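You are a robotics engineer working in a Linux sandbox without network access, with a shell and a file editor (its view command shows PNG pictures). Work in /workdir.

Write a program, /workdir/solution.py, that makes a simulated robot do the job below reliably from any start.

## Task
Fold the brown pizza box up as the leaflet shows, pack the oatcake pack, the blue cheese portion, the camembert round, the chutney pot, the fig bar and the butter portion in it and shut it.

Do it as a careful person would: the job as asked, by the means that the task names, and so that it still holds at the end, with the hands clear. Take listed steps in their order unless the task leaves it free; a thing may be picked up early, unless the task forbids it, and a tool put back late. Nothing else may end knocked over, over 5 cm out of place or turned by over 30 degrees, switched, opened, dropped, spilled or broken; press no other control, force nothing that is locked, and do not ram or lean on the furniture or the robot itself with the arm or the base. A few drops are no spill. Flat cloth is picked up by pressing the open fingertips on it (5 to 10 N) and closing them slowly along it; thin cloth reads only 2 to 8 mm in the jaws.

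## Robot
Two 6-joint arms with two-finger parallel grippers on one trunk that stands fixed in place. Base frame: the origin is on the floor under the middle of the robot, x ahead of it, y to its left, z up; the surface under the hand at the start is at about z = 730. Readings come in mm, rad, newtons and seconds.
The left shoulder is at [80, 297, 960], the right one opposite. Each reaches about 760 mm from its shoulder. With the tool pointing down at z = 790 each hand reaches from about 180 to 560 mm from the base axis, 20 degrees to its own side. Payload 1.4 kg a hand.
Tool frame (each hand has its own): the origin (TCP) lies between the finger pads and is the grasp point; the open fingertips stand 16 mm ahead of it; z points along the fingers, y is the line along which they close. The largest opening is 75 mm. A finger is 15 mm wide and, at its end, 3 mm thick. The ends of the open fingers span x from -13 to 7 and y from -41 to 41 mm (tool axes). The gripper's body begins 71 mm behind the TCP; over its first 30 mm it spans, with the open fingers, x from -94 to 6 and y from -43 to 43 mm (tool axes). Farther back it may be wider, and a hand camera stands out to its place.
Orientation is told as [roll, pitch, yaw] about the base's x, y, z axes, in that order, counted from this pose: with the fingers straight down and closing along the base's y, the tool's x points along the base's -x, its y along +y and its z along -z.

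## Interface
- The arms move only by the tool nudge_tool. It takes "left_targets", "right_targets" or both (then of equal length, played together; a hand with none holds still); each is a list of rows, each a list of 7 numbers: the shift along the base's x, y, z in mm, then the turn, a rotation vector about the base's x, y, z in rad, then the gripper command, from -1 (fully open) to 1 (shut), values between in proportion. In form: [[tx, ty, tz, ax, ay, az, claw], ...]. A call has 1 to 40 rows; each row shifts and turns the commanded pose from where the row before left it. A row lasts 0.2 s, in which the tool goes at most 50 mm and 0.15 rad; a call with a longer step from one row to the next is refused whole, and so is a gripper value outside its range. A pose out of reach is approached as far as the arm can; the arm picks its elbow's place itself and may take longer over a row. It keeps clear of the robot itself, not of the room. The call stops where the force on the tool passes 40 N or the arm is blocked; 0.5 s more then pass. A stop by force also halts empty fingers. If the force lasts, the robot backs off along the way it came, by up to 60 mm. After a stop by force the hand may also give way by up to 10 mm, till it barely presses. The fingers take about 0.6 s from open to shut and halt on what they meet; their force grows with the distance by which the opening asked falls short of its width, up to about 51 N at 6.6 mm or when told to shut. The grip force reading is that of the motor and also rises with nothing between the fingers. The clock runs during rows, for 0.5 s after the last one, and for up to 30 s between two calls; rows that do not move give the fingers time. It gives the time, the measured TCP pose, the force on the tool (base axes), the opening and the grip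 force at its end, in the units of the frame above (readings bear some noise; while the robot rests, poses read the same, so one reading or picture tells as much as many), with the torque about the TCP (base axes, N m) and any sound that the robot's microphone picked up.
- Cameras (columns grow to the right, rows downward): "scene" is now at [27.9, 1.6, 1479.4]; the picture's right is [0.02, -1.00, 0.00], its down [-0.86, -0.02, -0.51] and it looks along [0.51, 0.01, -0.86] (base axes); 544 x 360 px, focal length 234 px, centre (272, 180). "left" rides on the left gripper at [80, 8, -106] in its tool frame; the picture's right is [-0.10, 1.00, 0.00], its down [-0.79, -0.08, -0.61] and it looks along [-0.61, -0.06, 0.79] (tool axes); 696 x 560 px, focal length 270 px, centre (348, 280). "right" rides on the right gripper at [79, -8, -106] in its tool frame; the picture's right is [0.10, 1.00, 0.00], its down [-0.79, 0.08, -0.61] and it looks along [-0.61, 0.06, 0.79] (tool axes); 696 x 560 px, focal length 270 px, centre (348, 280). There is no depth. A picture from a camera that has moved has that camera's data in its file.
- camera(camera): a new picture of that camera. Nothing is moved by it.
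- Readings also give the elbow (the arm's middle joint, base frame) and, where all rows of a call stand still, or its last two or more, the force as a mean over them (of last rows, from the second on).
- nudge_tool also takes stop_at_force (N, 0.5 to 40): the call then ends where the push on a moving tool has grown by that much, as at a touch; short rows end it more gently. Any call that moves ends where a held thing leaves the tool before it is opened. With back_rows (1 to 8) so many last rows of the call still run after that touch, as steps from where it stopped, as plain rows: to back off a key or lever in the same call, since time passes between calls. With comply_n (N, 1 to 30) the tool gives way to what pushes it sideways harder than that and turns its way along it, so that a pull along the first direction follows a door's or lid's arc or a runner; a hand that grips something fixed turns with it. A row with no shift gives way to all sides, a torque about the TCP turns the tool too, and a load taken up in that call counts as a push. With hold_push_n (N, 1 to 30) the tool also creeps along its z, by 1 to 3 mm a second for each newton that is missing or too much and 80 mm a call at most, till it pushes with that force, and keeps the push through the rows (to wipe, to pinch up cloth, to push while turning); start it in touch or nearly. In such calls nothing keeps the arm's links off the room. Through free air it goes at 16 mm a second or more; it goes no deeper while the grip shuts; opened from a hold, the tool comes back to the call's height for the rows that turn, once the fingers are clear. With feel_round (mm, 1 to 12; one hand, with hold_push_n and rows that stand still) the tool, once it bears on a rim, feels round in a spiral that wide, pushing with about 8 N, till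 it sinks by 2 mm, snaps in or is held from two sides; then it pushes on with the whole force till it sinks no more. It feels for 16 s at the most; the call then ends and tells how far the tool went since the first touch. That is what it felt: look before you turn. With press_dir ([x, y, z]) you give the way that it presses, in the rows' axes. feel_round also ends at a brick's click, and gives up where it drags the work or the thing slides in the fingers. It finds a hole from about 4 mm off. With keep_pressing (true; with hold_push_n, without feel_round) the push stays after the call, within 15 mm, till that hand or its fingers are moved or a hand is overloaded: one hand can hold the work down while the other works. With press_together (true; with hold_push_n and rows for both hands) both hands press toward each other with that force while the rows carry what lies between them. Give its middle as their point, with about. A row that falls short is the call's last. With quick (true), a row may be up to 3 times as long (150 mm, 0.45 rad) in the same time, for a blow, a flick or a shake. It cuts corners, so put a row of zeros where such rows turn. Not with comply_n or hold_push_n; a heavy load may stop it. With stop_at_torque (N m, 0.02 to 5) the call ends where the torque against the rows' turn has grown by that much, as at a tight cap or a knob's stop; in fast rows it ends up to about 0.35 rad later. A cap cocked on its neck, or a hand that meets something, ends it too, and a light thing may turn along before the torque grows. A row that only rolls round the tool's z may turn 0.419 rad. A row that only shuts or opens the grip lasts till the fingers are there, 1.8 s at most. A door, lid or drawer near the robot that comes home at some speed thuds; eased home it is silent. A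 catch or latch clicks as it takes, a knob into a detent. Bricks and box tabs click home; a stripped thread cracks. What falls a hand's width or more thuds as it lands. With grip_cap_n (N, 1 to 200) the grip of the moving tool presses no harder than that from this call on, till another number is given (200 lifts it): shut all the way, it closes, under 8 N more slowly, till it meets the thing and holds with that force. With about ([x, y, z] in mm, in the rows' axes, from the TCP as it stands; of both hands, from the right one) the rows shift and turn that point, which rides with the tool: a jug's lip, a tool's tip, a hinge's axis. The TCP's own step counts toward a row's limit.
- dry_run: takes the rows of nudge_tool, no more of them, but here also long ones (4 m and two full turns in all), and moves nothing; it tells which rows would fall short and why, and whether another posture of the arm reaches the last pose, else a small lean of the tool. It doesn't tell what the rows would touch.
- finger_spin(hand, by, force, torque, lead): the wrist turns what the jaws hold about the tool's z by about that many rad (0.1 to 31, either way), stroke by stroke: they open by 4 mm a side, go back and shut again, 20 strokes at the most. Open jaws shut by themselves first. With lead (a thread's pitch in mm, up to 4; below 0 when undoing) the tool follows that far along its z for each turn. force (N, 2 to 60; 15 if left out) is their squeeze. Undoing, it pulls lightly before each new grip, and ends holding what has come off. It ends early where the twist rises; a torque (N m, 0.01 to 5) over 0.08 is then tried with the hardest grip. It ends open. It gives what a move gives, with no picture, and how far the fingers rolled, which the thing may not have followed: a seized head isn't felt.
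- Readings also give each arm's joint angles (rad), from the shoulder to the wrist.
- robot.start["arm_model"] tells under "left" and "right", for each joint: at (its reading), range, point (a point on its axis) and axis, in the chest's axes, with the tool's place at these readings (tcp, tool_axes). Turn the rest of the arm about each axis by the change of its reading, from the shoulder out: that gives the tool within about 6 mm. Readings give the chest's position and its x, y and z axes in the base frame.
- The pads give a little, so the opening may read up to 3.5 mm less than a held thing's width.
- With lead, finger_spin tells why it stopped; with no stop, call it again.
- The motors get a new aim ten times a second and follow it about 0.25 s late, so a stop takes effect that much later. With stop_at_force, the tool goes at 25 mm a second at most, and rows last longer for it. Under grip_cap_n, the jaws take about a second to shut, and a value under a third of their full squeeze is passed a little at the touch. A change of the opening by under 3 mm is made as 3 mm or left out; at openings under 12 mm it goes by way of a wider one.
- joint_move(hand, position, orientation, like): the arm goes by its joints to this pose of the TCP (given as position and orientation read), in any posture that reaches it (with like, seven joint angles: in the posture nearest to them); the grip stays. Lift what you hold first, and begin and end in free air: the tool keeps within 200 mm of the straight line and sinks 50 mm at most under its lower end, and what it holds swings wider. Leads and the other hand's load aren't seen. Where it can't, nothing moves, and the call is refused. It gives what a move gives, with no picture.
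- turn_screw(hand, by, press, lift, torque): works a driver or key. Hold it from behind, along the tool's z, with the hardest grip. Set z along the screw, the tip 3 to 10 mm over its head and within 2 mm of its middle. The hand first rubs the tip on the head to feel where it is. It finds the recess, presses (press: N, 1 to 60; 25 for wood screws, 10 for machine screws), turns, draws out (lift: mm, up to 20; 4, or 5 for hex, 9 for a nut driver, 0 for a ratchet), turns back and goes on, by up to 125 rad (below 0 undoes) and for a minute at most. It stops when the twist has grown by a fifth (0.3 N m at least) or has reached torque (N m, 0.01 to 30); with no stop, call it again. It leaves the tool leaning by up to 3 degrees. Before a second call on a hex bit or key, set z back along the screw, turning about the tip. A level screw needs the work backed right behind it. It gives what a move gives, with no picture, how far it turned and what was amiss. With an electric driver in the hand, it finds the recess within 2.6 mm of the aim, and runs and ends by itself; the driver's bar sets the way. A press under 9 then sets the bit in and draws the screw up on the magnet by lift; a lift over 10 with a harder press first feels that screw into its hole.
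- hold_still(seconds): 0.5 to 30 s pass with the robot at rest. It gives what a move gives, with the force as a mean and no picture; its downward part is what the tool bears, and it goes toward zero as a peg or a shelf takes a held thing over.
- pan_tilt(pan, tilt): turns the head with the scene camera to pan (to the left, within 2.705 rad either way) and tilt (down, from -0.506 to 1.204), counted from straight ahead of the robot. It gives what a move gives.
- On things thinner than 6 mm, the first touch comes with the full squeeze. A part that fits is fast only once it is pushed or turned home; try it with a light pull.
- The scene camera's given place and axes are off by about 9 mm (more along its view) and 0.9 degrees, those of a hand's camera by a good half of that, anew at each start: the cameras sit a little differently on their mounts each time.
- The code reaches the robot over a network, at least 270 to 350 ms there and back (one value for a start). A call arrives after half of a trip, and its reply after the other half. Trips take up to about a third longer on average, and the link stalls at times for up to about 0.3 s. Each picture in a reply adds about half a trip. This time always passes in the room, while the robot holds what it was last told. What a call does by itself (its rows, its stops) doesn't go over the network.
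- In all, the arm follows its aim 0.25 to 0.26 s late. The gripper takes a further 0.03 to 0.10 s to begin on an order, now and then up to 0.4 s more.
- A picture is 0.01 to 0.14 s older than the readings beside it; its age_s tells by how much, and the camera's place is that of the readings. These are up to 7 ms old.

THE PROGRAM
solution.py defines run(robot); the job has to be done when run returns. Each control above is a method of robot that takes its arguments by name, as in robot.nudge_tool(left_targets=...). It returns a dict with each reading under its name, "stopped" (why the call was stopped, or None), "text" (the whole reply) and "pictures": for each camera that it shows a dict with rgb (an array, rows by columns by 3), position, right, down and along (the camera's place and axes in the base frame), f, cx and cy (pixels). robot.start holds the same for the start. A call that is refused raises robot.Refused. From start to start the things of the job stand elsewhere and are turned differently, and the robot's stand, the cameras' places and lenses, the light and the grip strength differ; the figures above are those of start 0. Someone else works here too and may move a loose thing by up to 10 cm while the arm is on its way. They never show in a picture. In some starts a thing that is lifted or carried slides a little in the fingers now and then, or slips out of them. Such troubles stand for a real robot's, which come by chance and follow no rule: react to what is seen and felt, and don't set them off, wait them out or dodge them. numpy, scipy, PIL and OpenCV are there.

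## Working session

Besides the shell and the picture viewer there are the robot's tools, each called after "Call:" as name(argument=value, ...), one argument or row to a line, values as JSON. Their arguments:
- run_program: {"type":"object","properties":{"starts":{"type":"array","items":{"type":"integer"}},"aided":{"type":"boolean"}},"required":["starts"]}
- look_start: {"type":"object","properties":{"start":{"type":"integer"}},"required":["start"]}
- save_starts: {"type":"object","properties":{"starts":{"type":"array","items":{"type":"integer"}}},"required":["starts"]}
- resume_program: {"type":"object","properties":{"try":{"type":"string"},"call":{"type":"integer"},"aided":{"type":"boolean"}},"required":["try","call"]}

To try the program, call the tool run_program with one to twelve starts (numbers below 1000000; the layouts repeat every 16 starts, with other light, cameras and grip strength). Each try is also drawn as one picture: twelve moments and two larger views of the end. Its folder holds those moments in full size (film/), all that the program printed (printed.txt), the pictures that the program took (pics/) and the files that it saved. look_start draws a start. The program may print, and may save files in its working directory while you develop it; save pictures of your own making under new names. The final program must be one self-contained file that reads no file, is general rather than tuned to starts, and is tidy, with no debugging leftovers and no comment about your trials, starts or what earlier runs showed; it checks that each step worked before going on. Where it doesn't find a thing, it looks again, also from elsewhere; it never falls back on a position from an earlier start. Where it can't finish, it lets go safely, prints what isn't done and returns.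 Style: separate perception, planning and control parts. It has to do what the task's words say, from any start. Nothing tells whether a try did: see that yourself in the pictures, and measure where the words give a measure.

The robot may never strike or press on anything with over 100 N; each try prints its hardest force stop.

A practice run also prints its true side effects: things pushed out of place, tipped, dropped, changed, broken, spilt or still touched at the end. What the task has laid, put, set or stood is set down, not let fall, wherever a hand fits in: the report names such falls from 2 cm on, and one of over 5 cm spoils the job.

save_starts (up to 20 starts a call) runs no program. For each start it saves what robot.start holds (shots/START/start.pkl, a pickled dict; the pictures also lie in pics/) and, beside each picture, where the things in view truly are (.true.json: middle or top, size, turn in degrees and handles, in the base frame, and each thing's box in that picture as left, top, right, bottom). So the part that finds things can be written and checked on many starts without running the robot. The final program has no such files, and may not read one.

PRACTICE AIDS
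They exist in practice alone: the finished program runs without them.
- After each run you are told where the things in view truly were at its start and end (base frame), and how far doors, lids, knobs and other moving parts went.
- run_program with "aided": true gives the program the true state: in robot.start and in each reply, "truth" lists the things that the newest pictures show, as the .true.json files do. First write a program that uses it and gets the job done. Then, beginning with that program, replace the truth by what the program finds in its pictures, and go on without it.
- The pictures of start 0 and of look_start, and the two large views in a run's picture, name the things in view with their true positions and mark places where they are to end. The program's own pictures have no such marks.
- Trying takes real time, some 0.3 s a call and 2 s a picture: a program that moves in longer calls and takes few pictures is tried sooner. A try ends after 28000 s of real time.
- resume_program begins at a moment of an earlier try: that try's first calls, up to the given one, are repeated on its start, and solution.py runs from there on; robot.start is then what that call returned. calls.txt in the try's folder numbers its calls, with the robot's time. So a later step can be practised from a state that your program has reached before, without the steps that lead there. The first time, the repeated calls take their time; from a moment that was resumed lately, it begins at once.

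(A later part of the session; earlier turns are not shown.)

```bash
cd /workdir; cat src/a_geom.py
```

```text
"""Fold the pizza box, pack the six foods in it and shut it.

Parts: geometry (arms and box), perception (pictures to estimates), control (estimates to rows for
the arms) and planning (the leaflet's steps, each one checked before the next).
Units are mm, N and degrees, except for joint angles and rotation vectors (rad).
"""
import copy
import re
from contextlib import suppress
from types import SimpleNamespace

import cv2
import numpy as np
from scipy.ndimage import gaussian_filter1d, uniform_filter1d
from scipy.optimize import linear_sum_assignment
from scipy.spatial.transform import Rotation

# ====================================================================================== geometry

TABLE = 730.0
EX, EY, UP = np.eye(3)
DOWN_POSE = np.diag([-1.0, 1.0, -1.0])
JOINTS = [0, 1, 3, 4, 5, 6]
rad, deg, norm = np.radians, np.degrees, np.linalg.norm


def sin(angle):
    return np.sin(rad(angle))


def cos(angle):
    return np.cos(rad(angle))


def unit(v):
    return np.asarray(v, float) / max(norm(v), 1e-9)


def cross(a, b):
    return np.stack([a[..., 1] * b[..., 2] - a[..., 2] * b[..., 1],
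                     a[..., 2] * b[..., 0] - a[..., 0] * b[..., 2],
                     a[..., 0] * b[..., 1] - a[..., 1] * b[..., 0]], -1)


def spin(vector):
    """Rotation matrix of a rotation vector."""
    return cv2.Rodrigues(np.asarray(vector, float))[0]


def turn(axis, angle):
    return spin(unit(axis) * rad(angle))


def turn_between(start, end):
    return cv2.Rodrigues(end @ start.T)[0][:, 0]


def tool_axes(along, closing):
    """Tool orientation with the fingers pointing `along` and closing along `closing`."""
    z = unit(along)
    y = unit(closing - z * (closing @ z))
    return np.c_[cross(y, z), y, z]


def upright(yaw):
    """Fingers straight down; the hand's camera looks toward the heading `yaw`."""
    return turn(UP, yaw) @ DOWN_POSE


def tip_offset(finger, width):
    """A fingertip in the tool frame: finger is -1 or 1, or 0 for the middle between both."""
    return np.array([0, finger * width / 2, 16.0])


class Arm:
    """Kinematics of one arm, from the model that the robot gives."""

    def __init__(self, start, name):
        model, chest = start['arm_model'][name], np.array(start['chest position'])
        self.home = np.array(model['at'])[JOINTS]
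        self.low, self.high = np.array(model['range'])[JOINTS].T
        self.points = np.array(model['point'])[JOINTS] + chest
        self.axes = np.array([unit(a) for a in np.array(model['axis'])[JOINTS]])
        self.tcp = np.array(model['tcp']) + chest
        self.tool = Rotation.from_matrix(np.array(model['tool_axes']).T).as_matrix()
        self.middle = np.array([400, 280 * np.sign(self.points[0, 1]), 860.0])

    def moved(self, tilt, shift):
        """The same arm, tilted about the middle of its work space and shifted."""
        arm, R = copy.copy(self), spin(tilt)
        arm.points, arm.tcp = ((p - self.middle) @ R.T + self.middle + shift for p in (self.points, self.tcp))
        arm.axes, arm.tool = self.axes @ R.T, R @ self.tool
        return arm

    def chain(self, q):
        """TCP position and orientation, and a point and the axis of each joint."""
        R, shift, points, axes = np.eye(3), np.zeros(3), np.empty((6, 3)), np.empty((6, 3))
        for i, (point, axis) in enumerate(zip(self.points, self.axes)):
            points[i], axes[i] = R @ point + shift, R @ axis
            R = R @ spin(axis * (q[i] - self.home[i]))
            shift = points[i] - R @ point
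        return R @ self.tcp + shift, R @ self.tool, points, axes

    def pose(self, q):
        return self.chain(q)[:2]

    def follow(self, p, R, q, margin=0.0):
        """Joint angles near q for the pose, and how far they fall short of it."""
        scale = np.array([1, 1, 1, 150, 150, 150.0])
        before = np.inf
        for _ in range(30):
            at, facing, points, axes = self.chain(q)
            error = np.r_[p - at, turn_between(facing, R)] * scale
            if norm(error) < 0.02 or abs(norm(error) / before - 1) < 0.005:
                break
            before = norm(error)
            J = np.vstack([cross(axes, at - points).T, axes.T]) * scale[:, None]
            step = np.linalg.solve(J.T @ J + 25 * np.eye(6), J.T @ error)
            q = np.clip(q + step * min(1, 0.4 / abs(step).max()), self.low + margin, self.high - margin)
        return q, norm(error)

    def solve(self, p, R, margin=0.0):
        """Joint angles for the pose, or None."""
        bearing = np.arctan2(*(p + R @ [-44, 0, -130] - self.points[0])[1::-1])
        heading = np.arctan2(-R[1, 0] - R[0, 1], R[1, 1] - R[0, 0])
        roll = (bearing - heading + np.pi) % (2 * np.pi) - np.pi
        side = np.sign(self.axes[0, 2])
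        q, short = self.follow(p, R, np.array([side * bearing, 0.8, 1.4, 0.8, 1.57, side * np.clip(roll, -2, 2)]), margin)
        return q if short < 0.1 else None

    def gravity(self, q):
        """Joint torques from the arm's own weight, N m."""
        p, R, points, axes = self.chain(q)
        centres = np.array([(points[1] + points[2]) / 2, (points[2] + points[3]) / 2,
                            (points[3] + points[4]) / 2, points[5], p + R @ [-30, 0, -80]])
        weights = 9.81e-3 * np.array([1.4, 1.0, 0.45, 0.4, 0.75]) * (np.arange(2, 7) > np.arange(6)[:, None])
        levers = cross(centres - points[:, None], -UP) * axes[:, None]
        return (levers.sum(2) * weights).sum(1)

    def spheres(self, q, width):
        """The arm and gripper as spheres: rows of x, y, z, radius."""
        p, R, points, axes = self.chain(q)
        along = np.linspace(0, 1, 7)[:, None]
        wrist = points[5] + axes[5] * ((points[4] - points[5]) @ axes[5])
        motor = unit(points[4] - wrist)
        links = np.r_[points[1] + (points[2] - points[1]) * along, points[2] + (points[3] - points[2]) * along,
                      [wrist, wrist + 45 * motor, (wrist + points[3]) / 2 + 40 * motor]]
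        hand = [(-44, 0, -125, 34), (-44, 0, -90, 34), (92, 0, -118, 24), (45, 0, -130, 14), (0, 0, -135, 14)]
        for s in (-1, 1):
            hand += [(-70, 35 * s, -87, 25), (-15, 35 * s, -87, 25)]
            hand += [(x, s * (width / 2 + y), z, r) for x, y, z, r in
                     ((0, 0, 8, 9), (-8, 2, -12, 16), (-20, 5, -40, 26), (-60, 12, -60, 20), (-15, 12, -60, 20))]
        hand = np.array(hand)
        return np.r_[np.c_[links, [45] * 14 + [38] * 3], np.c_[p + hand[:, :3] @ R.T, hand[:, 3]]]


# The blank, flat, in the box frame: origin under the middle of the base, Y toward the front wall,
# X away from the robot. A panel's outline begins and ends on its crease.
CARD = 3.0


def mirrored(half):
    return half + [(-x, y) for x, y in half[::-1]]


def blank_panels():
    panels = {
        'base': (None, mirrored([(94, -99.2), (94, 99)])),
        'front': ('base', mirrored([(95.3, 99), (95.3, 148)])),
        'rim': ('front', mirrored([(91.5, 148), (91.5, 154.8)])),
        'inner': ('rim', mirrored([(91.3, 154.8), (88.5, 201.5), (69, 201.5), (69, 204.3), (35, 204.3), (35, 201.5)])),
        'back': ('base', mirrored([(94.5, -99.2), (94.5, -148.2)])),
        'lid': ('back', mirrored([(89.6, -148.2), (89.6, -336.5)])),
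        'flap': ('lid', mirrored([(85, -336.5), (72.5, -378)]))}
    halves = {
        'side': ('base', [(94, -95.9), (143.2, -95.9), (143.2, 95.4), (94, 95.4)]),
        'front ear': ('side', [(97.5, 95.4), (97.5, 155.3), (131.5, 155.3), (141.5, 134.5), (141.5, 95.4)]),
        'back ear': ('side', [(97.5, -95.9), (97.5, -153.5), (131, -153.5), (141.5, -133), (141.5, -95.9)]),
        'wing': ('lid', [(89.6, -154.5), (99, -157), (110.5, -167), (122, -182), (131, -199), (131, -315), (89.6, -330)])}
    for where, sign in (('near ', -1), ('far ', 1)):
        for name, (parent, outline) in halves.items():
            panels[where + name] = (where + parent if parent == 'side' else parent, [(sign * x, y) for x, y in outline])
    return panels


class Panel:
    def __init__(self, name, parent, outline):
        self.name, self.parent = name, parent
        self.outline = np.c_[outline, np.full(len(outline), CARD / 2)]
        self.hinge = (self.outline[0] + self.outline[-1]) / 2
        self.out = cross(unit(self.outline[0] - self.outline[-1]), UP)
        self.out *= np.sign(self.out @ (self.outline.mean(0) - self.hinge))
        self.axis = cross(self.out, UP)
        self.length = ((self.outline - self.hinge) @ self.out).max()


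PANELS = {name: Panel(name, *data) for name, data in blank_panels().items()}
NAMES = list(PANELS)


def rides_on(name, other):
    return name is not None and (name == other or rides_on(PANELS[name].parent, other))


def riders(panels):
    return [name for name in NAMES if any(rides_on(name, other) for other in panels)]


RIDES = np.array([[rides_on(a, b) for b in NAMES] for a in NAMES])


def panel_poses(place, angles):
    """Rotation and shift of each panel, for the box's place (x, y, yaw) and its crease angles."""
    turns, shifts = [turn(UP, place[2])], [np.array([place[0], place[1], TABLE])]
    for panel, angle in zip(list(PANELS.values())[1:], angles[1:]):
        parent = NAMES.index(panel.parent)
        turns.append(turns[parent] @ turn(panel.axis, angle))
        shifts.append(shifts[parent] + (turns[parent] - turns[-1]) @ panel.hinge)
    return np.array(turns), np.array(shifts)
```

```bash
cd /workdir; cat src/b_see.py
```

```text
# ==================================================================================== perception

def edge_samples(spacing=12.0):
    """Points along all cut edges and creases of the blank."""
    rows = []
    for index, panel in enumerate(PANELS.values()):
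        corners = panel.outline
        winding = np.sign(cross(corners, np.roll(corners, -1, 0))[:, 2].sum())
        for k, (a, b) in enumerate(zip(corners, np.roll(corners, -1, 0))):
            count, along = int(round(norm(b - a) / spacing)), unit(b - a)
            for t in (np.arange(count) + 0.5) / max(count, 1):
                point, crease = a + (b - a) * t, k == len(corners) - 1
                joined = any(child.parent == panel.name and abs((point - child.hinge) @ child.out) < 0.7
                             and abs(along @ child.out) < 0.1 for child in PANELS.values())
                if panel.parent and not joined:
                    rows.append([index, crease, *point, *along, *(winding * cross(along, UP))])
    rows = np.array(rows)
    return rows[:, 0].astype(int), rows[:, 1] > 0, rows[:, 2:5], rows[:, 5:8], rows[:, 8:11]


EDGE_PANEL, EDGE_IS_CREASE, EDGE_POINT, EDGE_ALONG, EDGE_OUT = edge_samples()
HULLS = [cv2.convexHull(p.outline[:, :2].astype('f4'))[:, 0] for p in PANELS.values()]


class Camera:
    def __init__(self, picture, position, axes):
        self.f, self.centre = picture['f'], np.array([picture['cx'], picture['cy']]) - 0.5
        self.position, self.axes = position, axes

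    def project(self, points):
        local = (points - self.position) @ self.axes
        depth = np.maximum(local[..., 2:], 1e-3)
        return self.centre + self.f * local[..., :2] / depth, depth[..., 0]

    def on_plane(self, pixels, height):
        rays = np.concatenate([(pixels - self.centre) / self.f, np.ones_like(pixels[..., :1])], -1) @ self.axes.T
        return self.position + rays * (height - self.position[2]) / np.minimum(rays[..., 2:], -1e-3)


class Shot:
    """A hand camera's picture, with the arm's state and a mask of what the robot doesn't cover."""

    def __init__(self, picture, name, arm, read, joints, width, other_spheres):
        self.picture, self.name, self.joints = picture, name, joints
        self.rgb = np.asarray(picture['rgb'])
        self.smooth = cv2.GaussianBlur(self.rgb.astype('f4'), (0, 0), 0.8)
        self.grey = cv2.GaussianBlur(np.log(self.rgb.astype('f4').mean(2) + 6), (0, 0), 0.7)
        self.colours = np.log(self.smooth + 12)
        self.colours -= 0.6 * self.colours.mean(2, keepdims=True)
        p, R = arm.pose(read)
        axes = Rotation.from_matrix(np.array([picture[k] for k in ('right', 'down', 'along')]).T).as_matrix()
        self.mount, self.mount_axes = R.T @ (picture['position'] - p), R.T @ axes
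        self.width, self.other_spheres = width, other_spheres
        self.clear = self.hsv = None

    def mask_robot(self, camera, tool):
        """Mark what the robot covers, and take the colour cast out by its dark grey fingers."""
        fingers = np.array([(7, s * (self.width / 2 + y), z) for s in (-1, 1) for y in (2, 4, 6) for z in range(-45, 0, 5)])
        cast = (np.median(lookup(self.smooth, camera.project(tool[0] + fingers @ tool[1].T)[0]), 0) + 4) * (0.97, 1, 1.04)
        self.hsv = cv2.cvtColor((self.smooth * cast.mean() / cast / 255).astype('f4'), cv2.COLOR_RGB2HSV)
        covered = np.zeros(self.grey.shape, 'u1')
        parts = [[(x, y, z) for x in (-94, 10) for y in (-56, 56) for z in (-66, -135)]]
        for s in (-1, 1):
            parts.append([(x, s * (self.width / 2 + y), z) for z, low, thick in ((16, -6, 3), (-15, -30, 10), (-65, -94, 32))
                          for x in (low, 7) for y in (0, thick)])
        for part in parts:
            pixels, _ = camera.project(tool[0] + np.array(part) @ tool[1].T)
            cv2.fillConvexPoly(covered, cv2.convexHull(np.clip(pixels, -5e3, 5e3).astype('i4')), 1)
        for (u, v), depth, radius in zip(*camera.project(self.other_spheres[:, :3]), self.other_spheres[:, 3]):
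            if depth > 40 and max(abs(u), abs(v)) < 5e3:
                cv2.circle(covered, (int(u), int(v)), int(1.2 * radius * camera.f / depth), 1, -1)
        self.clear = cv2.erode(1 - covered, np.ones((15, 15)), borderValue=0).astype('f4')


def lookup(image, pixels):
    flat = np.clip(pixels, -9, 5e3).astype('f4').reshape(len(pixels), -1, 2)
    values = cv2.remap(image, flat, None, cv2.INTER_LINEAR, borderMode=cv2.BORDER_REPLICATE)
    return values.reshape(pixels.shape[:-1] + image.shape[2:])


def spots_around(centre, reach, step=5.0):
    offsets = np.arange(-reach, reach + step / 2, step)
    return np.array([(centre[0] + x, centre[1] + y) for x in offsets for y in offsets])


def fingertip_offset(shot, camera, finger):
    """How many pixels a dark fingertip shows off its place for a camera in the tool frame, and how clearly."""
    outline = np.array([(-32, 0.7, -15), (-8, 0.7, 16), (5, 1.2, 16), (5, 3.2, 16), (5, 5.7, 0), (5, 8.7, -15)])
    corners = camera.project((outline + [0, shot.width / 2, 0]) * [1, finger, 1])[0]
    sides, offset = np.diff(corners, axis=0), np.zeros(2)
    points = (corners[:-1] + sides * np.linspace(0.1, 0.9, 7)[:, None, None]).reshape(-1, 2)
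    normals = np.tile(sides[:, ::-1] * [finger, -finger] / norm(sides, axis=1)[:, None], (7, 1))
    for reach, step in ((30, 1), (1, 0.2)):
        offsets = spots_around(offset, reach, step)
        inner, outer = (lookup(shot.grey, points + offsets[:, None] + k * normals) for k in (-1.5, 1.5))
        contrast = np.maximum(outer - inner, 0)
        scores = (contrast / (contrast + 0.5)).mean(1)
        offset = offsets[scores.argmax()]
    return offset, scores.max()


def hidden_by_box(points, eye, turns, shifts, own=-1, ignore=()):
    """Which points have a panel between them and the eye."""
    hidden = np.zeros(len(points), bool)
    for k, hull in enumerate(HULLS):
        if NAMES[k] not in ignore:
            local, start = (points - shifts[k]) @ turns[k], (eye - shifts[k]) @ turns[k]
            height = (local[:, 2] - CARD / 2) * np.sign(start[2] - CARD / 2)
            share = (CARD / 2 - start[2]) / np.where(height < 0, local[:, 2] - start[2], 1)
            crossing = start[:2] + (local[:, :2] - start[:2]) * share[:, None]
            sides, offsets = np.roll(hull, -1, 0) - hull, crossing[:, None] - hull
            inside = (sides[:, 0] * offsets[..., 1] - sides[:, 1] * offsets[..., 0]) / norm(sides, axis=1) > 0.3
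            hidden |= (height < -1) & inside.all(1) & (own != k)
    return hidden


class Edges:
    """The box's edges as a camera would see them, and the traces of edges in the picture across each."""

    def __init__(self, camera, place, angles, ignore=(), only=None):
        self.camera = camera
        self.turns, self.shifts = turns, shifts = panel_poses(place, angles)
        R, angle = turns[EDGE_PANEL], np.asarray(angles)[EDGE_PANEL]
        middle, along, out = (np.einsum('nij,nj->ni', R, v) for v in (EDGE_POINT, EDGE_ALONG, EDGE_OUT))
        middle += shifts[EDGE_PANEL]
        sight = camera.position - middle
        face = np.sign((sight * R[:, :, 2]).sum(1))
        inset = EDGE_IS_CREASE * (face > 0) * CARD / 2 * np.tan(rad(np.clip(angle, 0, 120) / 2))
        points = middle + R[:, :, 2] * (face * CARD / 2)[:, None] - out * inset[:, None]
        wanted = np.array([n not in ignore and (only is None or rides_on(n, only)) for n in NAMES])[EDGE_PANEL]
        lifted = points + R[:, :, 2] * face[:, None] * 0.5 - out * EDGE_IS_CREASE[:, None]
        keep = wanted & (camera.project(points)[1] > 25)
        keep[keep] = ~hidden_by_box(lifted[keep], camera.position, turns, shifts, EDGE_PANEL[keep], ignore)
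        self.panel, self.points, self.along = EDGE_PANEL[keep], points[keep], along[keep]
        self.soft = (EDGE_IS_CREASE & (angle < 14))[keep]
        self.pixels, self.depth = camera.project(self.points)
        self.stroke = camera.project(self.points + self.along)[0] - self.pixels
        across = camera.project(self.points + out[keep])[0] - self.pixels
        self.normal = self.stroke[:, ::-1] * [1, -1] / (norm(self.stroke, axis=1)[:, None] + 1e-9)
        scale = (across * self.normal).sum(1)
        self.normal *= np.where(scale < 0, -1, 1)[:, None]
        self.step = np.where(self.soft, np.clip(0.55 * abs(scale), 0.45, 1.5), 0.6)
        cut_face_seen = (sight * out).sum(1) > 0.25 * norm(sight, axis=1)
        self.darkens = (cut_face_seen & ~EDGE_IS_CREASE)[keep]
        self.telling = (np.minimum(abs((sight * R[:, :, 2]).sum(1)) / norm(sight, axis=1) / 0.2, 1) * ~EDGE_IS_CREASE)[keep]

    def trace(self, shot, reach):
        """Peaks of edge strength (0 to 1) within `reach` steps to either side of each sample."""
        offsets = np.arange(-reach - 16, reach + 17)
        line = self.pixels[:, None] + self.normal[:, None] * (self.step[:, None] * offsets)[..., None]
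        length = norm(self.stroke, axis=1, keepdims=True) + 1e-9
        taps = (self.stroke * np.clip(6 * length, 3, 14) / length)[:, None] * np.linspace(-1, 1, 9)[:, None]
        profile = lookup(shot.grey, line[:, :, None] + taps[:, None]).mean(2)
        clear = lookup(shot.clear, line) > 0.5
        slope = gaussian_filter1d(profile, 1.7, order=1) * 6
        sharp = abs(slope) - 0.7 * abs(gaussian_filter1d(profile, 8, order=1)) * 6
        sharp *= np.where(self.darkens[:, None] & (slope > 0), 0.25, 1)
        valley = gaussian_filter1d(profile, 8) - gaussian_filter1d(profile, 3.2)
        valley -= 2.5 * abs(gaussian_filter1d(profile, 6, order=1))
        strength = np.where(self.soft[:, None], valley / 0.012, sharp / 0.05)
        peak = (strength > np.roll(strength, 1, 1)) & (strength >= np.roll(strength, -1, 1)) & (strength > 0) & clear
        self.peaks = (peak * strength ** 2 / (1 + strength ** 2))[:, 16:-16]
        self.clear = clear[:, 16:-16]
        return self

    def support(self, blur):
        """For each sample and offset: how much edge lies near, and where its middle is."""
        offsets = np.arange(self.peaks.shape[1]) - self.peaks.shape[1] // 2
        weight, moment = (gaussian_filter1d(v, blur, mode='constant') * blur * 2.5 for v in (self.peaks, self.peaks * offsets))
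        return weight, moment / (weight + 1e-9)

    def gradient(self):
        """How many steps each sample moves across itself for a twist (turn, shift) of its panel."""
        camera = self.camera
        slant = ((self.pixels - camera.centre) * self.normal).sum(1, keepdims=True)
        push = np.c_[camera.f * self.normal, -slant] @ camera.axes.T / (self.depth * self.step)[:, None]
        return np.c_[cross(self.points, push), push]


def evidence(weight, clear):
    """Log odds that a sample lies on an edge of the box."""
    return np.log(0.35 + 2.6 * np.minimum(weight, 1)) * clear


def twists(points, axes):
    return np.c_[axes, cross(points, axes)]


class Belief:
    """Gaussian estimate of the arms' errors, the box's place and its creases.

    For each arm: joint offsets (6) and gains (6), tilt and shift of its foot (6), turn and shift of its
    camera (6). JITTER is the error of a single picture's camera pose."""

    ARM = {'right': slice(0, 24), 'left': slice(24, 48)}
    PLACE, ANGLES, JITTER = slice(48, 51), slice(51, 51 + len(NAMES)), slice(-6, None)

    def __init__(self, arms):
        self.arms = arms
        self.jitter = np.array([rad(0.15)] * 3 + [0.5] * 3)
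        self.cov = np.diag(np.r_[np.ones(51), np.full(len(NAMES), 1e-3), self.jitter] ** 2)
        self.mean = np.zeros(len(self.cov))
        for name, where in self.ARM.items():
            arm = arms[name]
            p, _, points, axes = arm.chain(arm.solve(arm.middle, DOWN_POSE))
            root = np.diag(np.r_[rad([0.9] * 3 + [2.6] * 3), [0.009] * 6, rad([0.3, 0.5, 0.3]), [3.5] * 3, [rad(0.4)] * 3, [4.5] * 3])
            root[15:18, :6] = -cross(axes, p - points).T @ root[:6, :6]
            self.cov[where, where] = root @ root.T
            self.mean[where][13] = rad(-0.8)
        self.random, self.mount_checks = np.random.default_rng(0), dict.fromkeys(arms, 0)

    place = property(lambda self: self.mean[self.PLACE])
    angles = property(lambda self: self.mean[self.ANGLES])

    def true_arm(self, name, mean=None):
        """The arm as it truly stands, with the offsets and gains of its joints."""
        errors = (self.mean if mean is None else mean)[self.ARM[name]]
        return self.arms[name].moved(errors[12:15], errors[15:18]), errors[:6].copy(), errors[6:12].copy()

    def angle(self, name):
        return self.angles[NAMES.index(name)]

    def reset(self, where, values, spread):
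        self.mean[where] = values
        self.cov[where, :] = self.cov[:, where] = 0
        index = np.arange(len(self.mean))[where]
        self.cov[index, index] = np.square(spread)

    def set_angle(self, name, value, spread):
        self.reset(self.ANGLES.start + NAMES.index(name), value, spread)

    def loosen(self, shift, yaw):
        """The box may have moved by about this much."""
        self.cov[self.PLACE, self.PLACE] += np.diag([shift, shift, yaw]) ** 2

    def camera(self, shot, mean=None):
        """The camera's estimated pose, the tool's, and the twists of the camera by the state's parts."""
        mean = self.mean if mean is None else mean
        mount = mean[self.ARM[shot.name]][18:] + mean[self.JITTER]
        arm, offsets, gains = self.true_arm(shot.name, mean)
        swing = shot.joints - arm.home
        p, R, points, axes = arm.chain(shot.joints + offsets + gains * swing)
        camera = Camera(shot.picture, p + R @ (shot.mount + mount[3:]), R @ spin(mount[:3]) @ shot.mount_axes)
        joints, still = twists(points, axes), np.zeros((3, 3))
        moves = np.r_[joints, joints * swing[:, None], twists(arm.middle, np.eye(3)), np.c_[still, np.eye(3)],
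                      twists(camera.position, R.T), np.c_[still, R.T]]
        return camera, (p, R), moves

    def check_mount(self, shot):
        """Learn how a camera sits on its hand from where its first pictures show the open fingertips."""
        def camera(mount):
            return Camera(shot.picture, shot.mount + mount[3:], spin(mount[:3]) @ shot.mount_axes)

        if shot.width < 55 or self.mount_checks[shot.name] >= 6:
            return
        where = np.arange(len(self.mean))[self.ARM[shot.name]][18:]
        for finger in (-1, 1):
            mount, tip, J = self.mean[where], tip_offset(finger, shot.width) + 5 * EX, np.zeros((2, len(self.mean)))
            offset, quality = fingertip_offset(shot, camera(mount), finger)
            pixels = np.array([camera(mount + step).project(tip)[0] for step in np.eye(7, 6, -1) * 1e-4])
            J[:, where] = (pixels[1:] - pixels[0]).T / 1e-4
            weight = np.linalg.inv(J @ self.cov @ J.T + 3 * np.eye(2))
            if quality > 0.45 and offset @ weight @ offset < 16:
                gain = self.cov @ J.T @ weight
                self.mean, self.cov = self.mean + gain @ offset, self.cov - gain @ J @ self.cov
                self.mount_checks[shot.name] += 1

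    def jacobian(self, shot, edges, mean):
        gradient, moves = edges.gradient(), self.camera(shot, mean)[2]
        J = np.zeros((len(gradient), len(mean)))
        J[:, self.ARM[shot.name]] = -gradient @ moves.T
        J[:, self.JITTER] = -gradient @ moves[18:].T
        J[:, self.PLACE] = np.c_[gradient[:, 3:5], gradient @ rad(twists(edges.shifts[:1], UP[None])[0])]
        hinges, axes = (np.einsum('nij,nj->ni', edges.turns, [getattr(p, k) for p in PANELS.values()]) for k in ('hinge', 'axis'))
        creases = gradient @ rad(twists(hinges + edges.shifts, axes)).T * RIDES[edges.panel]
        J[:, self.ANGLES.start + 1:self.ANGLES.stop] = creases[:, 1:]
        return J

    def match(self, shot, mean, spread, tries, ignore=()):
        """Slide the edge model onto the picture from many starting points around `mean`.

        `spread` scales their scatter. Gives the best one's score, state and covariance, and the share of
        the edges in view that were found."""
        edges = Edges(self.camera(shot, mean)[0], mean[self.PLACE], mean[self.ANGLES], ignore)
        if len(edges.points) < 10:
            return -np.inf, mean, self.cov, 0.0
        root = np.linalg.cholesky(self.cov + 1e-12 * np.eye(len(mean)))
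        J = self.jacobian(shot, edges, mean) @ root
        inside = (abs(edges.pixels - edges.camera.centre) < edges.camera.centre + 20).all(1)
        basis = np.linalg.svd(J * inside[:, None], full_matrices=False)[2][:12]
        A, prior = J @ basis.T, np.linalg.solve(root, self.mean - mean)
        width = np.median(norm(A[inside], axis=1)) * spread if inside.any() else 0
        reach = int(np.clip(4 * width, 14, 130))
        edges.trace(shot, reach)
        states = self.random.normal(size=(tries, len(basis))) * spread * (np.arange(tries) > 0)[:, None]
        rows, outer = np.arange(len(A)), (A[:, :, None] * A[:, None]).reshape(len(A), -1)
        for blur in np.repeat([b for b in (12, 7, 4) if b < 0.6 * width] + [2.5, 1.7], 3):
            weight, middle = edges.support(blur)
            index = np.clip(np.rint(states @ A.T).astype(int) + reach, 0, 2 * reach)
            trust = weight[rows, index] / (weight[rows, index] + 0.25) / (blur + 1) ** 2 * inside
            information = (trust @ outer).reshape(tries, len(basis), -1) + np.eye(len(basis))
            states = np.linalg.solve(information, ((trust * middle[rows, index]) @ A + basis @ prior)[..., None])[..., 0]
        index = np.clip(np.rint(states @ A.T).astype(int) + reach, 0, 2 * reach)
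        scores = evidence(weight[rows, index], edges.clear[rows, index]).sum(1) - ((states - basis @ prior) ** 2).sum(1)
        best = scores.argmax()
        state = prior + basis.T @ (states[best] - basis @ prior)
        cov = root @ (np.eye(len(mean)) + basis.T @ (np.linalg.inv(information[best]) - np.eye(len(basis))) @ basis) @ root.T
        seen = edges.clear[rows, index[best]]
        found = (weight[rows, index[best]][seen] > 0.3).sum() / max(seen.sum(), 25)
        return scores[best], mean + root @ state, cov, found

    def settle(self, shot, mean, spread=1.2, tries=150, ignore=()):
        for k in range(3):
            score, mean, cov, found = self.match(shot, mean, spread * (1, 0.25, 0)[k], (tries, 20, 1)[k], ignore)
        return score, mean, cov, found

    def accept(self, score, mean, cov, found):
        if found < 0.55 or score < 8:
            return False
        self.mean, self.cov = mean, cov
        self.reset(self.JITTER, 0, self.jitter)
        for arm in self.ARM.values():
            self.cov[arm, arm] += np.diag([rad(0.02)] * 6 + [0] * 9 + [0.1] * 3 + [0] * 6) ** 2
        return True

    def rough_places(self, shot, xs, ys, yaws, ignore, count=4):
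        """The likeliest places of the box on a grid, by the picture's edges of each direction."""
        maps = []
        for heading in np.arange(12) * 15:
            u, v = np.meshgrid(np.arange(-9, 10), np.arange(-9, 10))
            along, across = u * cos(heading) + v * sin(heading), v * cos(heading) - u * sin(heading)
            bell = np.exp(-along ** 2 / 40 - across ** 2 / 4.5)
            kernels = (bell * across, bell * (across ** 2 - (bell * across ** 2).sum() / bell.sum()))
            step, valley = (cv2.filter2D(shot.grey, -1, (2 * k / abs(k).sum()).astype('f4')) for k in kernels)
            for strength in (abs(step) / 0.05, np.maximum(valley - 0.5 * abs(step), 0) / 0.02):
                near = cv2.dilate(strength ** 2 / (1 + strength ** 2) * shot.clear, np.ones((9, 9)))
                maps.append((near - cv2.GaussianBlur(near, (0, 0), 16)) * shot.clear)
        maps, camera, results = np.array(maps), self.camera(shot)[0], []
        shifts = np.array([(x, y, 0) for x in xs for y in ys])
        for yaw in yaws:
            edges = Edges(camera, (xs.mean(), ys.mean(), yaw), self.angles, ignore)
            points = edges.points[::2] + (shifts - shifts.mean(0))[:, None]
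            pixels = camera.project(points)[0]
            stroke = camera.project(points + edges.along[::2])[0] - pixels
            layer = np.rint(deg(np.arctan2(stroke[..., 1], stroke[..., 0])) / 15).astype(int) % 12 * 2 + edges.soft[::2]
            u, v = np.clip(pixels, 0, np.array(shot.grey.shape[::-1]) - 1).astype(int).T
            results.append(np.c_[shifts[:, :2], np.full(len(shifts), yaw), maps[layer.T, v, u].sum(0)])
        results, places = np.concatenate(results), []
        for _ in range(count):
            places.append(results[results[:, 3].argmax(), :3])
            results = results[(abs(results[:, :3] - places[-1]) > (20, 20, 7)).any(1)]
        return places

    def find(self, shot, xs, ys, yaws, doubtful=()):
        """Search a wide area for the box; tells whether it was found."""
        shot.mask_robot(*self.camera(shot)[:2])
        results, mean, cov, ignore = [], self.mean, self.cov, riders(doubtful)
        for place in self.rough_places(shot, xs, ys, yaws, ignore):
            self.mean, self.cov = mean.copy(), cov.copy()
            self.reset(self.PLACE, place, (25, 25, 5))
            results.append(self.settle(shot, self.mean, 0.6, 400, ignore))
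        self.mean, self.cov = mean, cov
        return self.accept(*max(results, key=lambda r: r[0]))

    def scan(self, shot, mean, name, angles):
        """The angle at which a panel's cut edges fit the picture best.

        A view edge on counts little, and so does a line that hasn't the card's warm colour on its inner side."""
        camera, scores = self.camera(shot, mean)[0], []
        warmth = np.log((shot.smooth[..., 0] + 4) / (shot.smooth[..., 2] + 4))
        turns, shifts = panel_poses(mean[self.PLACE], mean[self.ANGLES])
        pixels = camera.project(np.array([(x, y, CARD) for x in range(-70, 71, 20) for y in range(-310, 90, 20)]) @ turns[0].T + shifts[0])[0]
        card = lookup(warmth, pixels)[lookup(shot.clear, pixels) > 0.5]
        warmth = np.exp(-(np.minimum(warmth - (np.median(card) if len(card) else 0), 0) / 0.2) ** 2)
        for angle in angles:
            trial = mean[self.ANGLES].copy()
            trial[NAMES.index(name)] = angle
            edges = Edges(camera, mean[self.PLACE], trial, only=name)
            scores.append(0)
            if len(edges.points):
                weight = edges.trace(shot, 8).support(3.0)[0][:, 8] * lookup(warmth, edges.pixels - 4 * edges.normal)
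                scores[-1] = edges.telling @ evidence(weight, edges.clear[:, 8])
        return angles[np.argmax(scores)]

    def track(self, shot, unknown=None, doubtful=()):
        """Update from a picture; tells whether the box was recognised.

        `unknown` maps panels to the range in which their angle is sought; `doubtful` ones are left out."""
        shot.mask_robot(*self.camera(shot)[:2])
        ignore, cov = riders([*(unknown or {}), *doubtful]), self.cov.copy()
        fit = self.settle(shot, self.mean, ignore=ignore)
        if fit[3] < 0.72:
            self.loosen(20, 5)
            wider = self.settle(shot, self.mean, 1.0, 600, ignore)
            if wider[0] > fit[0] + 8:
                fit = wider
            else:
                self.cov = cov
        if unknown and fit[3] > 0.45:
            mean = fit[1]
            for name, (low, high) in unknown.items():
                angle = self.scan(shot, mean, name, np.arange(low, high + 1.0, 1.25))
                self.set_angle(name, angle, 4)
                mean[self.ANGLES.start + NAMES.index(name)] = angle
            fit = self.settle(shot, mean, 0.1, 20, riders(doubtful))
        return self.accept(*fit)
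```

```bash
cd /workdir; cat src/c_food.py src/d_ctl.py
```

```text
def table_edge(views):
    """The x of the table's front edge, from (shot, camera) pairs: the longest straight break along y."""
    xs, ys = np.arange(190, 420, 2.0), np.arange(-620, 200, 5.0)
    grid = np.stack([*np.meshgrid(xs, ys, indexing='ij'), np.full((len(xs), len(ys)), TABLE)], -1)
    votes, counts = 0, 0
    for shot, camera in views:
        pixels, depth = camera.project(grid)
        colours = gaussian_filter1d(lookup(shot.colours, pixels), 2, axis=1)
        seen = (lookup(shot.clear, pixels) > 0.5) & (depth > 50)
        wood = np.median(colours[-25:][seen[-25:]], 0) if seen[-25:].any() else 0
        strange = np.minimum(norm(colours - wood, axis=2), 1.0)
        rise = np.roll(strange, 2, 0) - np.roll(strange, -2, 0)
        plain = 1 - uniform_filter1d(strange, 15, axis=0, origin=-7)
        seen &= np.roll(seen, 2, 0) & np.roll(seen, -2, 0)
        votes += (np.clip(rise / 0.15, 0, 1) * plain * seen).sum(1)
        counts += seen.sum(1)
    share = (votes / (counts + 30))[2:-2]
    return xs[2:-2][share.argmax()] if share.max() > 0.2 else xs[0]


class Food:
    """A food as a prism of one colour. Its place is x, y and the heading of its long side."""

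    floor = TABLE + 3.5    # in the tray as in the box

    def __init__(self, name, length, width, height, hue, hue_spread, saturation):
        self.name, self.length, self.width, self.height = name, length, width, height
        self.hue, self.hue_spread, self.saturation = hue, hue_spread, saturation
        self.round, self.place = length == width, None
        if self.round:
            angles = np.arange(24) * 15
            self.normals = np.c_[cos(angles), sin(angles)]
            self.outline = self.normals * width / 2
        else:
            sides = [(1, 0), (0, 1), (-1, 0), (0, -1)]
            self.normals = np.repeat(sides, 6, 0)
            along = np.tile(np.linspace(-0.85, 0.85, 6), 4)[:, None]
            self.outline = (self.normals + along * self.normals[:, ::-1]) * [length / 2, width / 2]

    @staticmethod
    def spread(places, vectors):
        c, s = cos(places[:, 2:]), sin(places[:, 2:])
        return np.stack([c * vectors[:, 0] - s * vectors[:, 1], s * vectors[:, 0] + c * vectors[:, 1]], -1)

    def distance(self, points):
        """How far the nearest of these points lies outside the food, seen from above."""
        normals, outline = (self.spread(self.place[None], vectors)[0] for vectors in (self.normals, self.outline))
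        return ((points[:, None, :2] - self.place[:2] - outline) * normals).sum(2).max(1).min()

    def colour_map(self, shot):
        hue, saturation, value = cv2.split(shot.hsv)
        low, high = self.saturation
        fits = np.exp(-(((hue - self.hue + 180) % 360 - 180) / self.hue_spread) ** 4)
        fits = np.maximum(fits, np.clip((0.11 - saturation) / 0.05, 0, 1))    # near white, the hue tells nothing
        fits *= np.clip((saturation - low) / 0.08 + 1, 0, 1) * np.clip((high - saturation) / 0.08 + 1, 0, 1)
        return (fits * np.clip(value / (0.15 if low else 0.25) - 0.8, 0, 1)).astype('f4')

    def fit(self, shot, camera, places, colour, gap):
        """How well the silhouette (judged `gap` mm to either side) and the colour fit at each place."""
        normals, outline = self.spread(places, self.normals), places[:, None, :2] + self.spread(places, self.outline)
        facing = ((camera.position[:2] - outline) * normals).sum(2) > 0

        def pixels(outward, height):
            return camera.project(np.concatenate([outline + outward * normals, np.full_like(outline[..., :1], height)], 2))[0]

        total, count, top = 0, 0, self.floor + self.height
        for height, weight in ((top, 1 - 0.4 * facing), (self.floor, 0.6 * facing)):
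            inner, outer, beyond = (pixels(k * gap, height) for k in (-1, 1, 3))
            a, b, c = (lookup(shot.colours, p) for p in (inner, outer, beyond))
            contrast = np.maximum(norm(a - b, axis=2) - 0.4 * norm(b - c, axis=2), 0)
            weight = weight * (lookup(shot.clear, inner) > 0.5)
            total, count = total + (contrast / (contrast + 0.08) * weight).sum(1), count + weight.sum(1)
        inside = pixels(-5, top)
        seen = lookup(shot.clear, inside) > 0.5
        coloured = (lookup(colour, inside) * seen).sum(1) / np.maximum(seen.sum(1), 1)
        return total / np.maximum(count, 22) * np.minimum(1.4 * coloured, 0.7 + 0.3 * coloured)

    def seek(self, shot, camera, spots):
        """Look for the food around the given spots; gives its best place and the quality of the fit."""
        colour = self.colour_map(shot)
        pixels = camera.project(np.c_[spots, np.full(len(spots), self.floor + self.height)])[0]
        spots = spots[lookup(cv2.blur(colour * shot.clear, (9, 9)), pixels) > 0.3]
        if not len(spots):
            return None, 0.0
        places = np.array([(*spot, yaw) for spot in spots for yaw in ([0] if self.round else range(0, 180, 20))])
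        scores = np.concatenate([self.fit(shot, camera, part, colour, 4) for part in np.array_split(places, len(places) // 20000 + 1)])
        steps, results = np.array(list(np.ndindex(5, 5, 5))) - 2.0, []
        for _ in range(5):
            place = places[scores.argmax()]
            scores = np.where((abs(places - place) < (15, 15, 30)).all(1), 0, scores)
            for size, gap in ((2, 3), (1, 2), (0.5, 1.5)):
                trials = place + steps * size * [1, 1, 0 if self.round else 2.5]
                fits = self.fit(shot, camera, trials, colour, gap)
                place = np.average(trials, 0, np.exp(60 * (fits - fits.max())))
            results.append((place, fits.max()))
        return max(results, key=lambda r: r[1])


def shows_food(shot, camera, points):
    """Whether the green, blue or purple of the foods shows at these points of the room."""
    pixels = camera.project(points)[0]
    hue, saturation, value = lookup(shot.hsv, np.rint(pixels)).T
    seen = lookup(shot.clear, pixels) > 0.5
    return (seen & (saturation > 0.35) & (value > 0.1) & (hue > 75) & (hue < 340)).sum() > 0.01 * seen.sum()


def lower_edge(shot, camera, lines):
    """Which of these lines, listed from the top down, is the lower edge of a lit face over a dark gap, and how clearly."""
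    darkest = np.percentile(lookup(shot.grey, camera.project(lines)[0]), 15, axis=1)
    drop = -gaussian_filter1d(darkest, 1.5, order=1)
    return drop.argmax(), drop.max()


def shadow_band(shot, camera, lines):
    """How many of these lines, listed from the top down, differ in brightness from the face on which the first ones lie."""
    profile = np.median(lookup(shot.grey, camera.project(lines)[0]), axis=1)
    return (abs(profile - profile[:8].max()) > 0.3).sum()


def foods():
    return [Food('oatcake pack', 54, 44, 18, 28, 12, (0.2, 1)), Food('blue cheese portion', 52, 40, 17, 218, 20, (0.15, 1)),
            Food('camembert round', 44, 44, 18, 110, 130, (0, 0.18)), Food('chutney pot', 42, 42, 18, 299, 35, (0.15, 1)),
            Food('fig bar', 55, 30, 17, 111, 30, (0.2, 1)), Food('butter portion', 42, 34, 16, 50, 10, (0.4, 1))]


# ======================================================================================= control

FRICTION = np.array([0.0048, 0.017, 0.012, 0.013, 0.012, 0.010])    # dead band of each joint, rad
STIFFNESS = np.array([80, 80, 80, 10, 10, 10.0])                     # N m / rad
FLEX = rad([0.2, 0.03, 0.11, 0.4, 0.32, 0.3])                        # bend that the readings miss, rad / N m
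HOVER, SHUT, NONE = 72.0, 75.0, np.zeros(3)


class Interrupted(Exception):
    """A move was stopped, refused or is out of reach."""


def clearance(spheres, others):
    return (norm(spheres[:, None, :3] - others[:, :3], axis=2) - spheres[:, None, 3] - others[:, 3]).min(initial=np.inf)


class Hand:
    """Turns aims for a fingertip (pose, width, push) into rows that allow for the arm's errors, sag and friction."""

    def __init__(self, name, start):
        self.name = name
        self.arm = self.nominal = Arm(start, name)
        self.offsets, self.gains = np.zeros((2, 6))
        self.aim = SimpleNamespace(width=75.0, squeeze=0.0, finger=0, load=0.0)
        self.restart(start)
        self.adrift = False

    def true_joints(self, joints):
        return joints + self.offsets + self.gains * (joints - self.arm.home)

    def nominal_joints(self, q):
        return (q - self.offsets + self.gains * self.arm.home) / (1 + self.gains)

    def calibrate(self, arm, offsets, gains):
        joints = self.nominal_joints(self.aim.q)
        self.arm, self.offsets, self.gains = arm, offsets, gains
        self.aim.q = self.true_joints(joints)
        self.sent = copy.copy(self.aim)

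    def read(self, reply):
        self.read_pose = (np.array(reply[self.name + '_position']),
                          Rotation.from_euler('xyz', reply[self.name + '_orientation']).as_matrix() @ DOWN_POSE)
        self.read_joints = self.nominal.follow(*self.read_pose, np.array(reply[self.name + '_joint angles'])[JOINTS], -0.1)[0]
        self.bent_joints = self.read_joints + FLEX * (self.arm.gravity(self.read_joints) - self.aim.torque)
        self.width, self.grip = reply[self.name + '_gripper_width'], reply[self.name + '_gripper_force']

    def restart(self, reply):
        """Aim at where the arm is, as the robot does after a stop."""
        aim = self.aim
        aim.torque, aim.lead, aim.force, aim.moment = np.zeros(6), np.zeros(6), NONE, NONE
        self.read(reply)
        aim.q, aim.plain, aim.pose = self.q, self.read_joints, self.read_pose
        self.rows, self.sent, self.adrift = [], copy.copy(aim), True

    def rejoin(self, done):
        """After a harmless stop, lead from where the arm is back to the rows that were still to come."""
        rows, (p, R) = np.reshape(self.rows[done:], (-1, 7)), self.aim.pose
        for row in rows[::-1]:
            p, R = p - row[:3], spin(-row[3:6]) @ R
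        step = np.r_[p - self.read_pose[0], turn_between(self.read_pose[1], R)] / 5
        self.rows = [[*map(float, step), float(rows[0, 6]) if len(rows) else self.claw()]] * 5 + rows.tolist()
        self.adrift = True

    def cancel(self):
        self.rows, self.aim = [], copy.copy(self.sent)

    @property
    def q(self):
        return self.true_joints(self.bent_joints)

    def tip(self, finger=0):
        """Where the fingertip is, and the tool's orientation."""
        p, R = self.arm.pose(self.q)
        return p + R @ tip_offset(finger, self.width), R

    def aimed_tip(self, finger=0):
        p, R = self.arm.pose(self.aim.q)
        return p + R @ tip_offset(finger, self.aim.width), R

    def spheres(self):
        return self.arm.spheres(self.aim.q, self.aim.width)

    def holds(self, least, most):
        return least <= self.width <= most

    def joints_for(self, point, R, finger=0, width=0.0):
        """Joint angles that put the fingertip there, clear of their limits and of the trunk, or None."""
        q = self.arm.solve(point - R @ tip_offset(finger, width), R)
        if q is None:
            return None
        joints, (x, _, z, radius) = self.nominal_joints(q), self.arm.spheres(q, width)[12:].T
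        free = np.minimum(joints - self.arm.low, self.arm.high - joints).min() > 0.03
        trunk = np.hypot(np.maximum(x - 135, 0), np.maximum(abs(z - 845) - 45, 0)) - radius
        return q if free and trunk.min() > 15 else None

    def reaches(self, point, R, finger=0, width=0.0):
        return self.joints_for(point, R, finger, width) is not None

    def bearing(self, point):
        return deg(np.arctan2(*(point - self.arm.points[0])[1::-1]))

    def leaned(self, point, R):
        """The orientation nearest to R, leaning to or from the shoulder, in which the point is reached."""
        axis = cross(point - self.arm.points[0], UP)
        for lean in sorted(range(-45, 70, 3), key=abs):
            if self.reaches(point, turn(axis, lean) @ R):
                return turn(axis, lean) @ R
        raise Interrupted('out of reach')

    def claw(self):
        return float(np.clip(1 - 2 * (self.aim.width - self.aim.squeeze) / 75, -1, 1))

    def add_row(self, q, lead=1.0):
        aim = self.aim
        p, R, points, axes = self.arm.chain(q)
        aim.torque = cross(axes, p + R @ tip_offset(aim.load, aim.width) - points) @ aim.force / 1000 + axes @ aim.moment
        plain = self.nominal_joints(q) - FLEX * self.arm.gravity(q) + aim.torque * (FLEX + 1 / STIFFNESS)
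        aim.lead = np.clip(aim.lead + 4 * (plain - aim.plain), -FRICTION * lead, FRICTION * lead)
        pose = self.nominal.pose(np.clip(plain + aim.lead, self.arm.low + 0.01, self.arm.high - 0.01))
        step = np.r_[pose[0] - aim.pose[0], turn_between(aim.pose[1], pose[1])]
        count = int(max(norm(step[:3]) / 49, norm(step[3:]) / 0.148)) + 1
        self.rows += [[*map(float, step / count), self.claw()]] * count
        aim.q, aim.plain, aim.pose = q, plain, pose

    def rest(self, count):
        self.rows += [[0.0] * 6 + [self.claw()]] * count

    def go(self, point=None, R=None, width=None, squeeze=0.0, finger=None, force=NONE, moment=NONE, load=None,
           speed=120.0, swing=0.55):
        """Move the fingertip straight to a point, where it pushes with `force` and twists with `moment`.

        What is left out stays, but for the push. `load` shares the push between the fingers (-1 to 1)."""
        aim, old = self.aim, copy.copy(self.aim)
        aim.finger = aim.finger if finger is None else finger
        start, facing = self.aimed_tip(aim.finger)
        point, rotation = start if point is None else point, NONE if R is None else turn_between(facing, R)
        width, aim.squeeze = (aim.width, aim.squeeze) if width is None else (width, squeeze)
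        ends = {'width': width, 'force': force, 'moment': moment, 'load': aim.finger if load is None else load}
        count = int(max(max(norm(point - start), abs(width - old.width)) / speed / 0.2, norm(rotation) / swing / 0.2,
                        norm(force - old.force) / 4)) + 1
        for share in np.arange(1, count + 1) / count:
            for key, end in ends.items():
                setattr(aim, key, getattr(old, key) + (end - getattr(old, key)) * share)
            R = spin(rotation * share) @ facing
            q, short = self.arm.follow(start + (point - start) * share - R @ tip_offset(aim.finger, aim.width), R, aim.q)
            if short > 15:
                raise Interrupted('out of reach')
            self.add_row(q)

    def route(self, target, height):
        """Joint angles on the way to `target`: up to the height if need be, across, and down."""
        (start, _), end = self.aimed_tip(), self.arm.pose(target)
        end = end[0] + end[1] @ tip_offset(0, 0)
        corners = [start, np.r_[start[:2], max(start[2], TABLE + height)], np.r_[end[:2], max(end[2], TABLE + height)], end]
        postures, path = [self.aim.q, self.aim.q, target, target], []
        for a, b, qa, qb in zip(corners, corners[1:], postures, postures[1:]):
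            swing = max(norm(turn_between(self.arm.pose(qa)[1], self.arm.pose(qb)[1])), 0.8 * abs(qb - qa).max())
            count = int(np.ceil(max(norm(b - a) / 45, swing / 0.14) - 0.05))
            for share in np.arange(1, count + 1) / max(count, 1):
                q = qa + (qb - qa) * share
                R = self.arm.pose(q)[1]
                path.append(self.arm.follow(a + (b - a) * share - R @ tip_offset(0, 0), R, q, 0.04)[0])
        return path + [target]

    def travel(self, point, R, width, finger, obstacles):
        """Go through free air, as low as the obstacles (spheres) allow."""
        target = self.joints_for(point, R, finger, 0 if width is None else width)
        if target is None:
            raise Interrupted('out of reach')
        aim, ends, gaps = self.aim, [self.aim.q, target], {}
        wanted = min([12] + [clearance(self.arm.spheres(q, aim.width), obstacles) - 2 for q in ends])
        for height in (HOVER, 130, 200, 270, 330):
            gaps[height] = min(wanted, *(clearance(self.arm.spheres(q, aim.width), obstacles) for q in self.route(target, height)))
            if gaps[height] == wanted:
                break
        dip = min(0.3 * norm((point - self.aimed_tip()[0])[:2]), 32)    # the joints lag unevenly on a long way
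        aim.force, aim.moment, aim.finger = NONE, NONE, finger
        for q in self.route(target, max(gaps, key=gaps.get) + dip):
            if width is not None and self.aimed_tip()[0][2] > TABLE + HOVER - 15:
                aim.width, aim.squeeze = width, 0.0
            self.add_row(q)
        if width is not None:
            aim.width, aim.squeeze = width, 0.0
        self.rest(2)


class Body:
    """Both hands, and the calls to the robot."""

    def __init__(self, robot):
        self.robot = robot
        self.hands = self.left, self.right = Hand('left', robot.start), Hand('right', robot.start)
        self.reply, self.heard = robot.start, ''

    def other(self, hand):
        return self.left if hand is self.right else self.right

    def take(self, reply):
        self.reply = reply
        self.heard += str(reply.get('heard', ''))
        for hand in self.hands:
            hand.read(reply)

    def fell_short(self, hand):
        """How far the last call fell short of the hand's rows, in mm."""
        notes = ' '.join(str(note) for key, note in self.reply.items() if key.startswith(hand.name + ' hand out of reach'))
        hand.adrift |= bool(notes)
        return max([max(float(mm), 150 * float(angle)) for mm, angle in re.findall(r'([\d.]+) mm and ([\d.]+) rad', notes)], default=0)

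    def play(self, cap=None, slack=9, rejoins=3):
        """Send the rows that the hands have gathered; `cap` limits their grip from here on."""
        moving = [hand for hand in self.hands if hand.rows]
        count = max([len(hand.rows) for hand in moving], default=0)
        for hand in moving:
            hand.rest(count - len(hand.rows))
        for first in range(0, count, 40):
            call = {hand.name + '_targets': hand.rows[first:first + 40] for hand in moving}
            try:
                self.take(self.robot.nudge_tool(**call, **({} if cap is None else {'grip_cap_n': cap})))
            except self.robot.Refused as refusal:
                raise Interrupted(str(refusal))
            slip = re.search(r'row (\d+) \((left|right) hand\): the held thing left', self.reply['stopped'] or '')
            if slip and rejoins and not getattr(self, slip[2]).aim.squeeze:    # card has slid through open jaws
                for hand in self.hands:
                    hand.rejoin(first + int(slip[1]) - 1)
                return self.play(cap, slack, rejoins - 1)
            lost = self.hands if self.reply['stopped'] else [hand for hand in moving if self.fell_short(hand) > slack]
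            if lost:
                for hand in {*lost, *moving}:
                    hand.restart(self.reply)
                raise Interrupted(self.reply['stopped'] or 'fell short')
        for hand in moving:
            hand.rows, hand.sent = [], copy.copy(hand.aim)

    def wait(self, seconds):
        self.play()
        self.take(self.robot.hold_still(seconds=seconds))

    def settle(self, hand, cap=None):
        """Play the rows, then take out what the joints' friction has left of the way."""
        self.play(cap)
        for _ in range(2):
            if norm((hand.tip()[0] - hand.aimed_tip()[0])[:2]) < 2.5:
                break
            hand.aim.lead = hand.aim.lead + hand.aim.q - hand.q
            hand.add_row(hand.aim.q, lead=1.8)
            hand.rest(1)
            self.play()

    def regain(self, hand):
        """In free air: make the robot's commanded pose known again after a stop."""
        position, R = hand.aim.pose
        angles = Rotation.from_matrix(R @ DOWN_POSE).as_euler('xyz')
        try:
            self.take(self.robot.joint_move(hand=hand.name, position=position.tolist(), orientation=angles.tolist(),
                                            like=list(self.reply[hand.name + '_joint angles'])))
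            hand.adrift = False
        except self.robot.Refused:
            hand.adrift = True

    def withdraw(self, hand):
        """Let go, draw the fingers out along themselves and rise."""
        for step in range(4):
            point, R = hand.tip()
            if step and point[2] > TABLE + HOVER - 12:
                break
            try:
                if step == 0:
                    hand.go(point, R, hand.width, finger=0)
                    hand.go(width=min(hand.width + 25, 75))
                    hand.rest(2)
                    point = point - 30 * R[:, 2]
                    hand.go(point, hand.leaned(point, R), speed=70)
                hand.go(width=75)
                hand.rest(1)
                point = point + UP * max(TABLE + HOVER + 5 - point[2], 10)
                hand.go(point, hand.leaned(point, R))
                hand.rest(1)
                self.play(cap=200)
            except Interrupted:
                hand.cancel()
        if hand.adrift:
            self.regain(hand)

    def shoot(self, hand, picture=None):
        if picture is None:
            self.wait(0.5)    # the camera comes to rest later than the readings do
            picture = self.robot.camera(camera=hand.name)['pictures'][hand.name]
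        other = self.other(hand)
        return Shot(picture, hand.name, hand.nominal, hand.read_joints, hand.bent_joints, hand.width,
                    other.arm.spheres(other.q, other.width))
```

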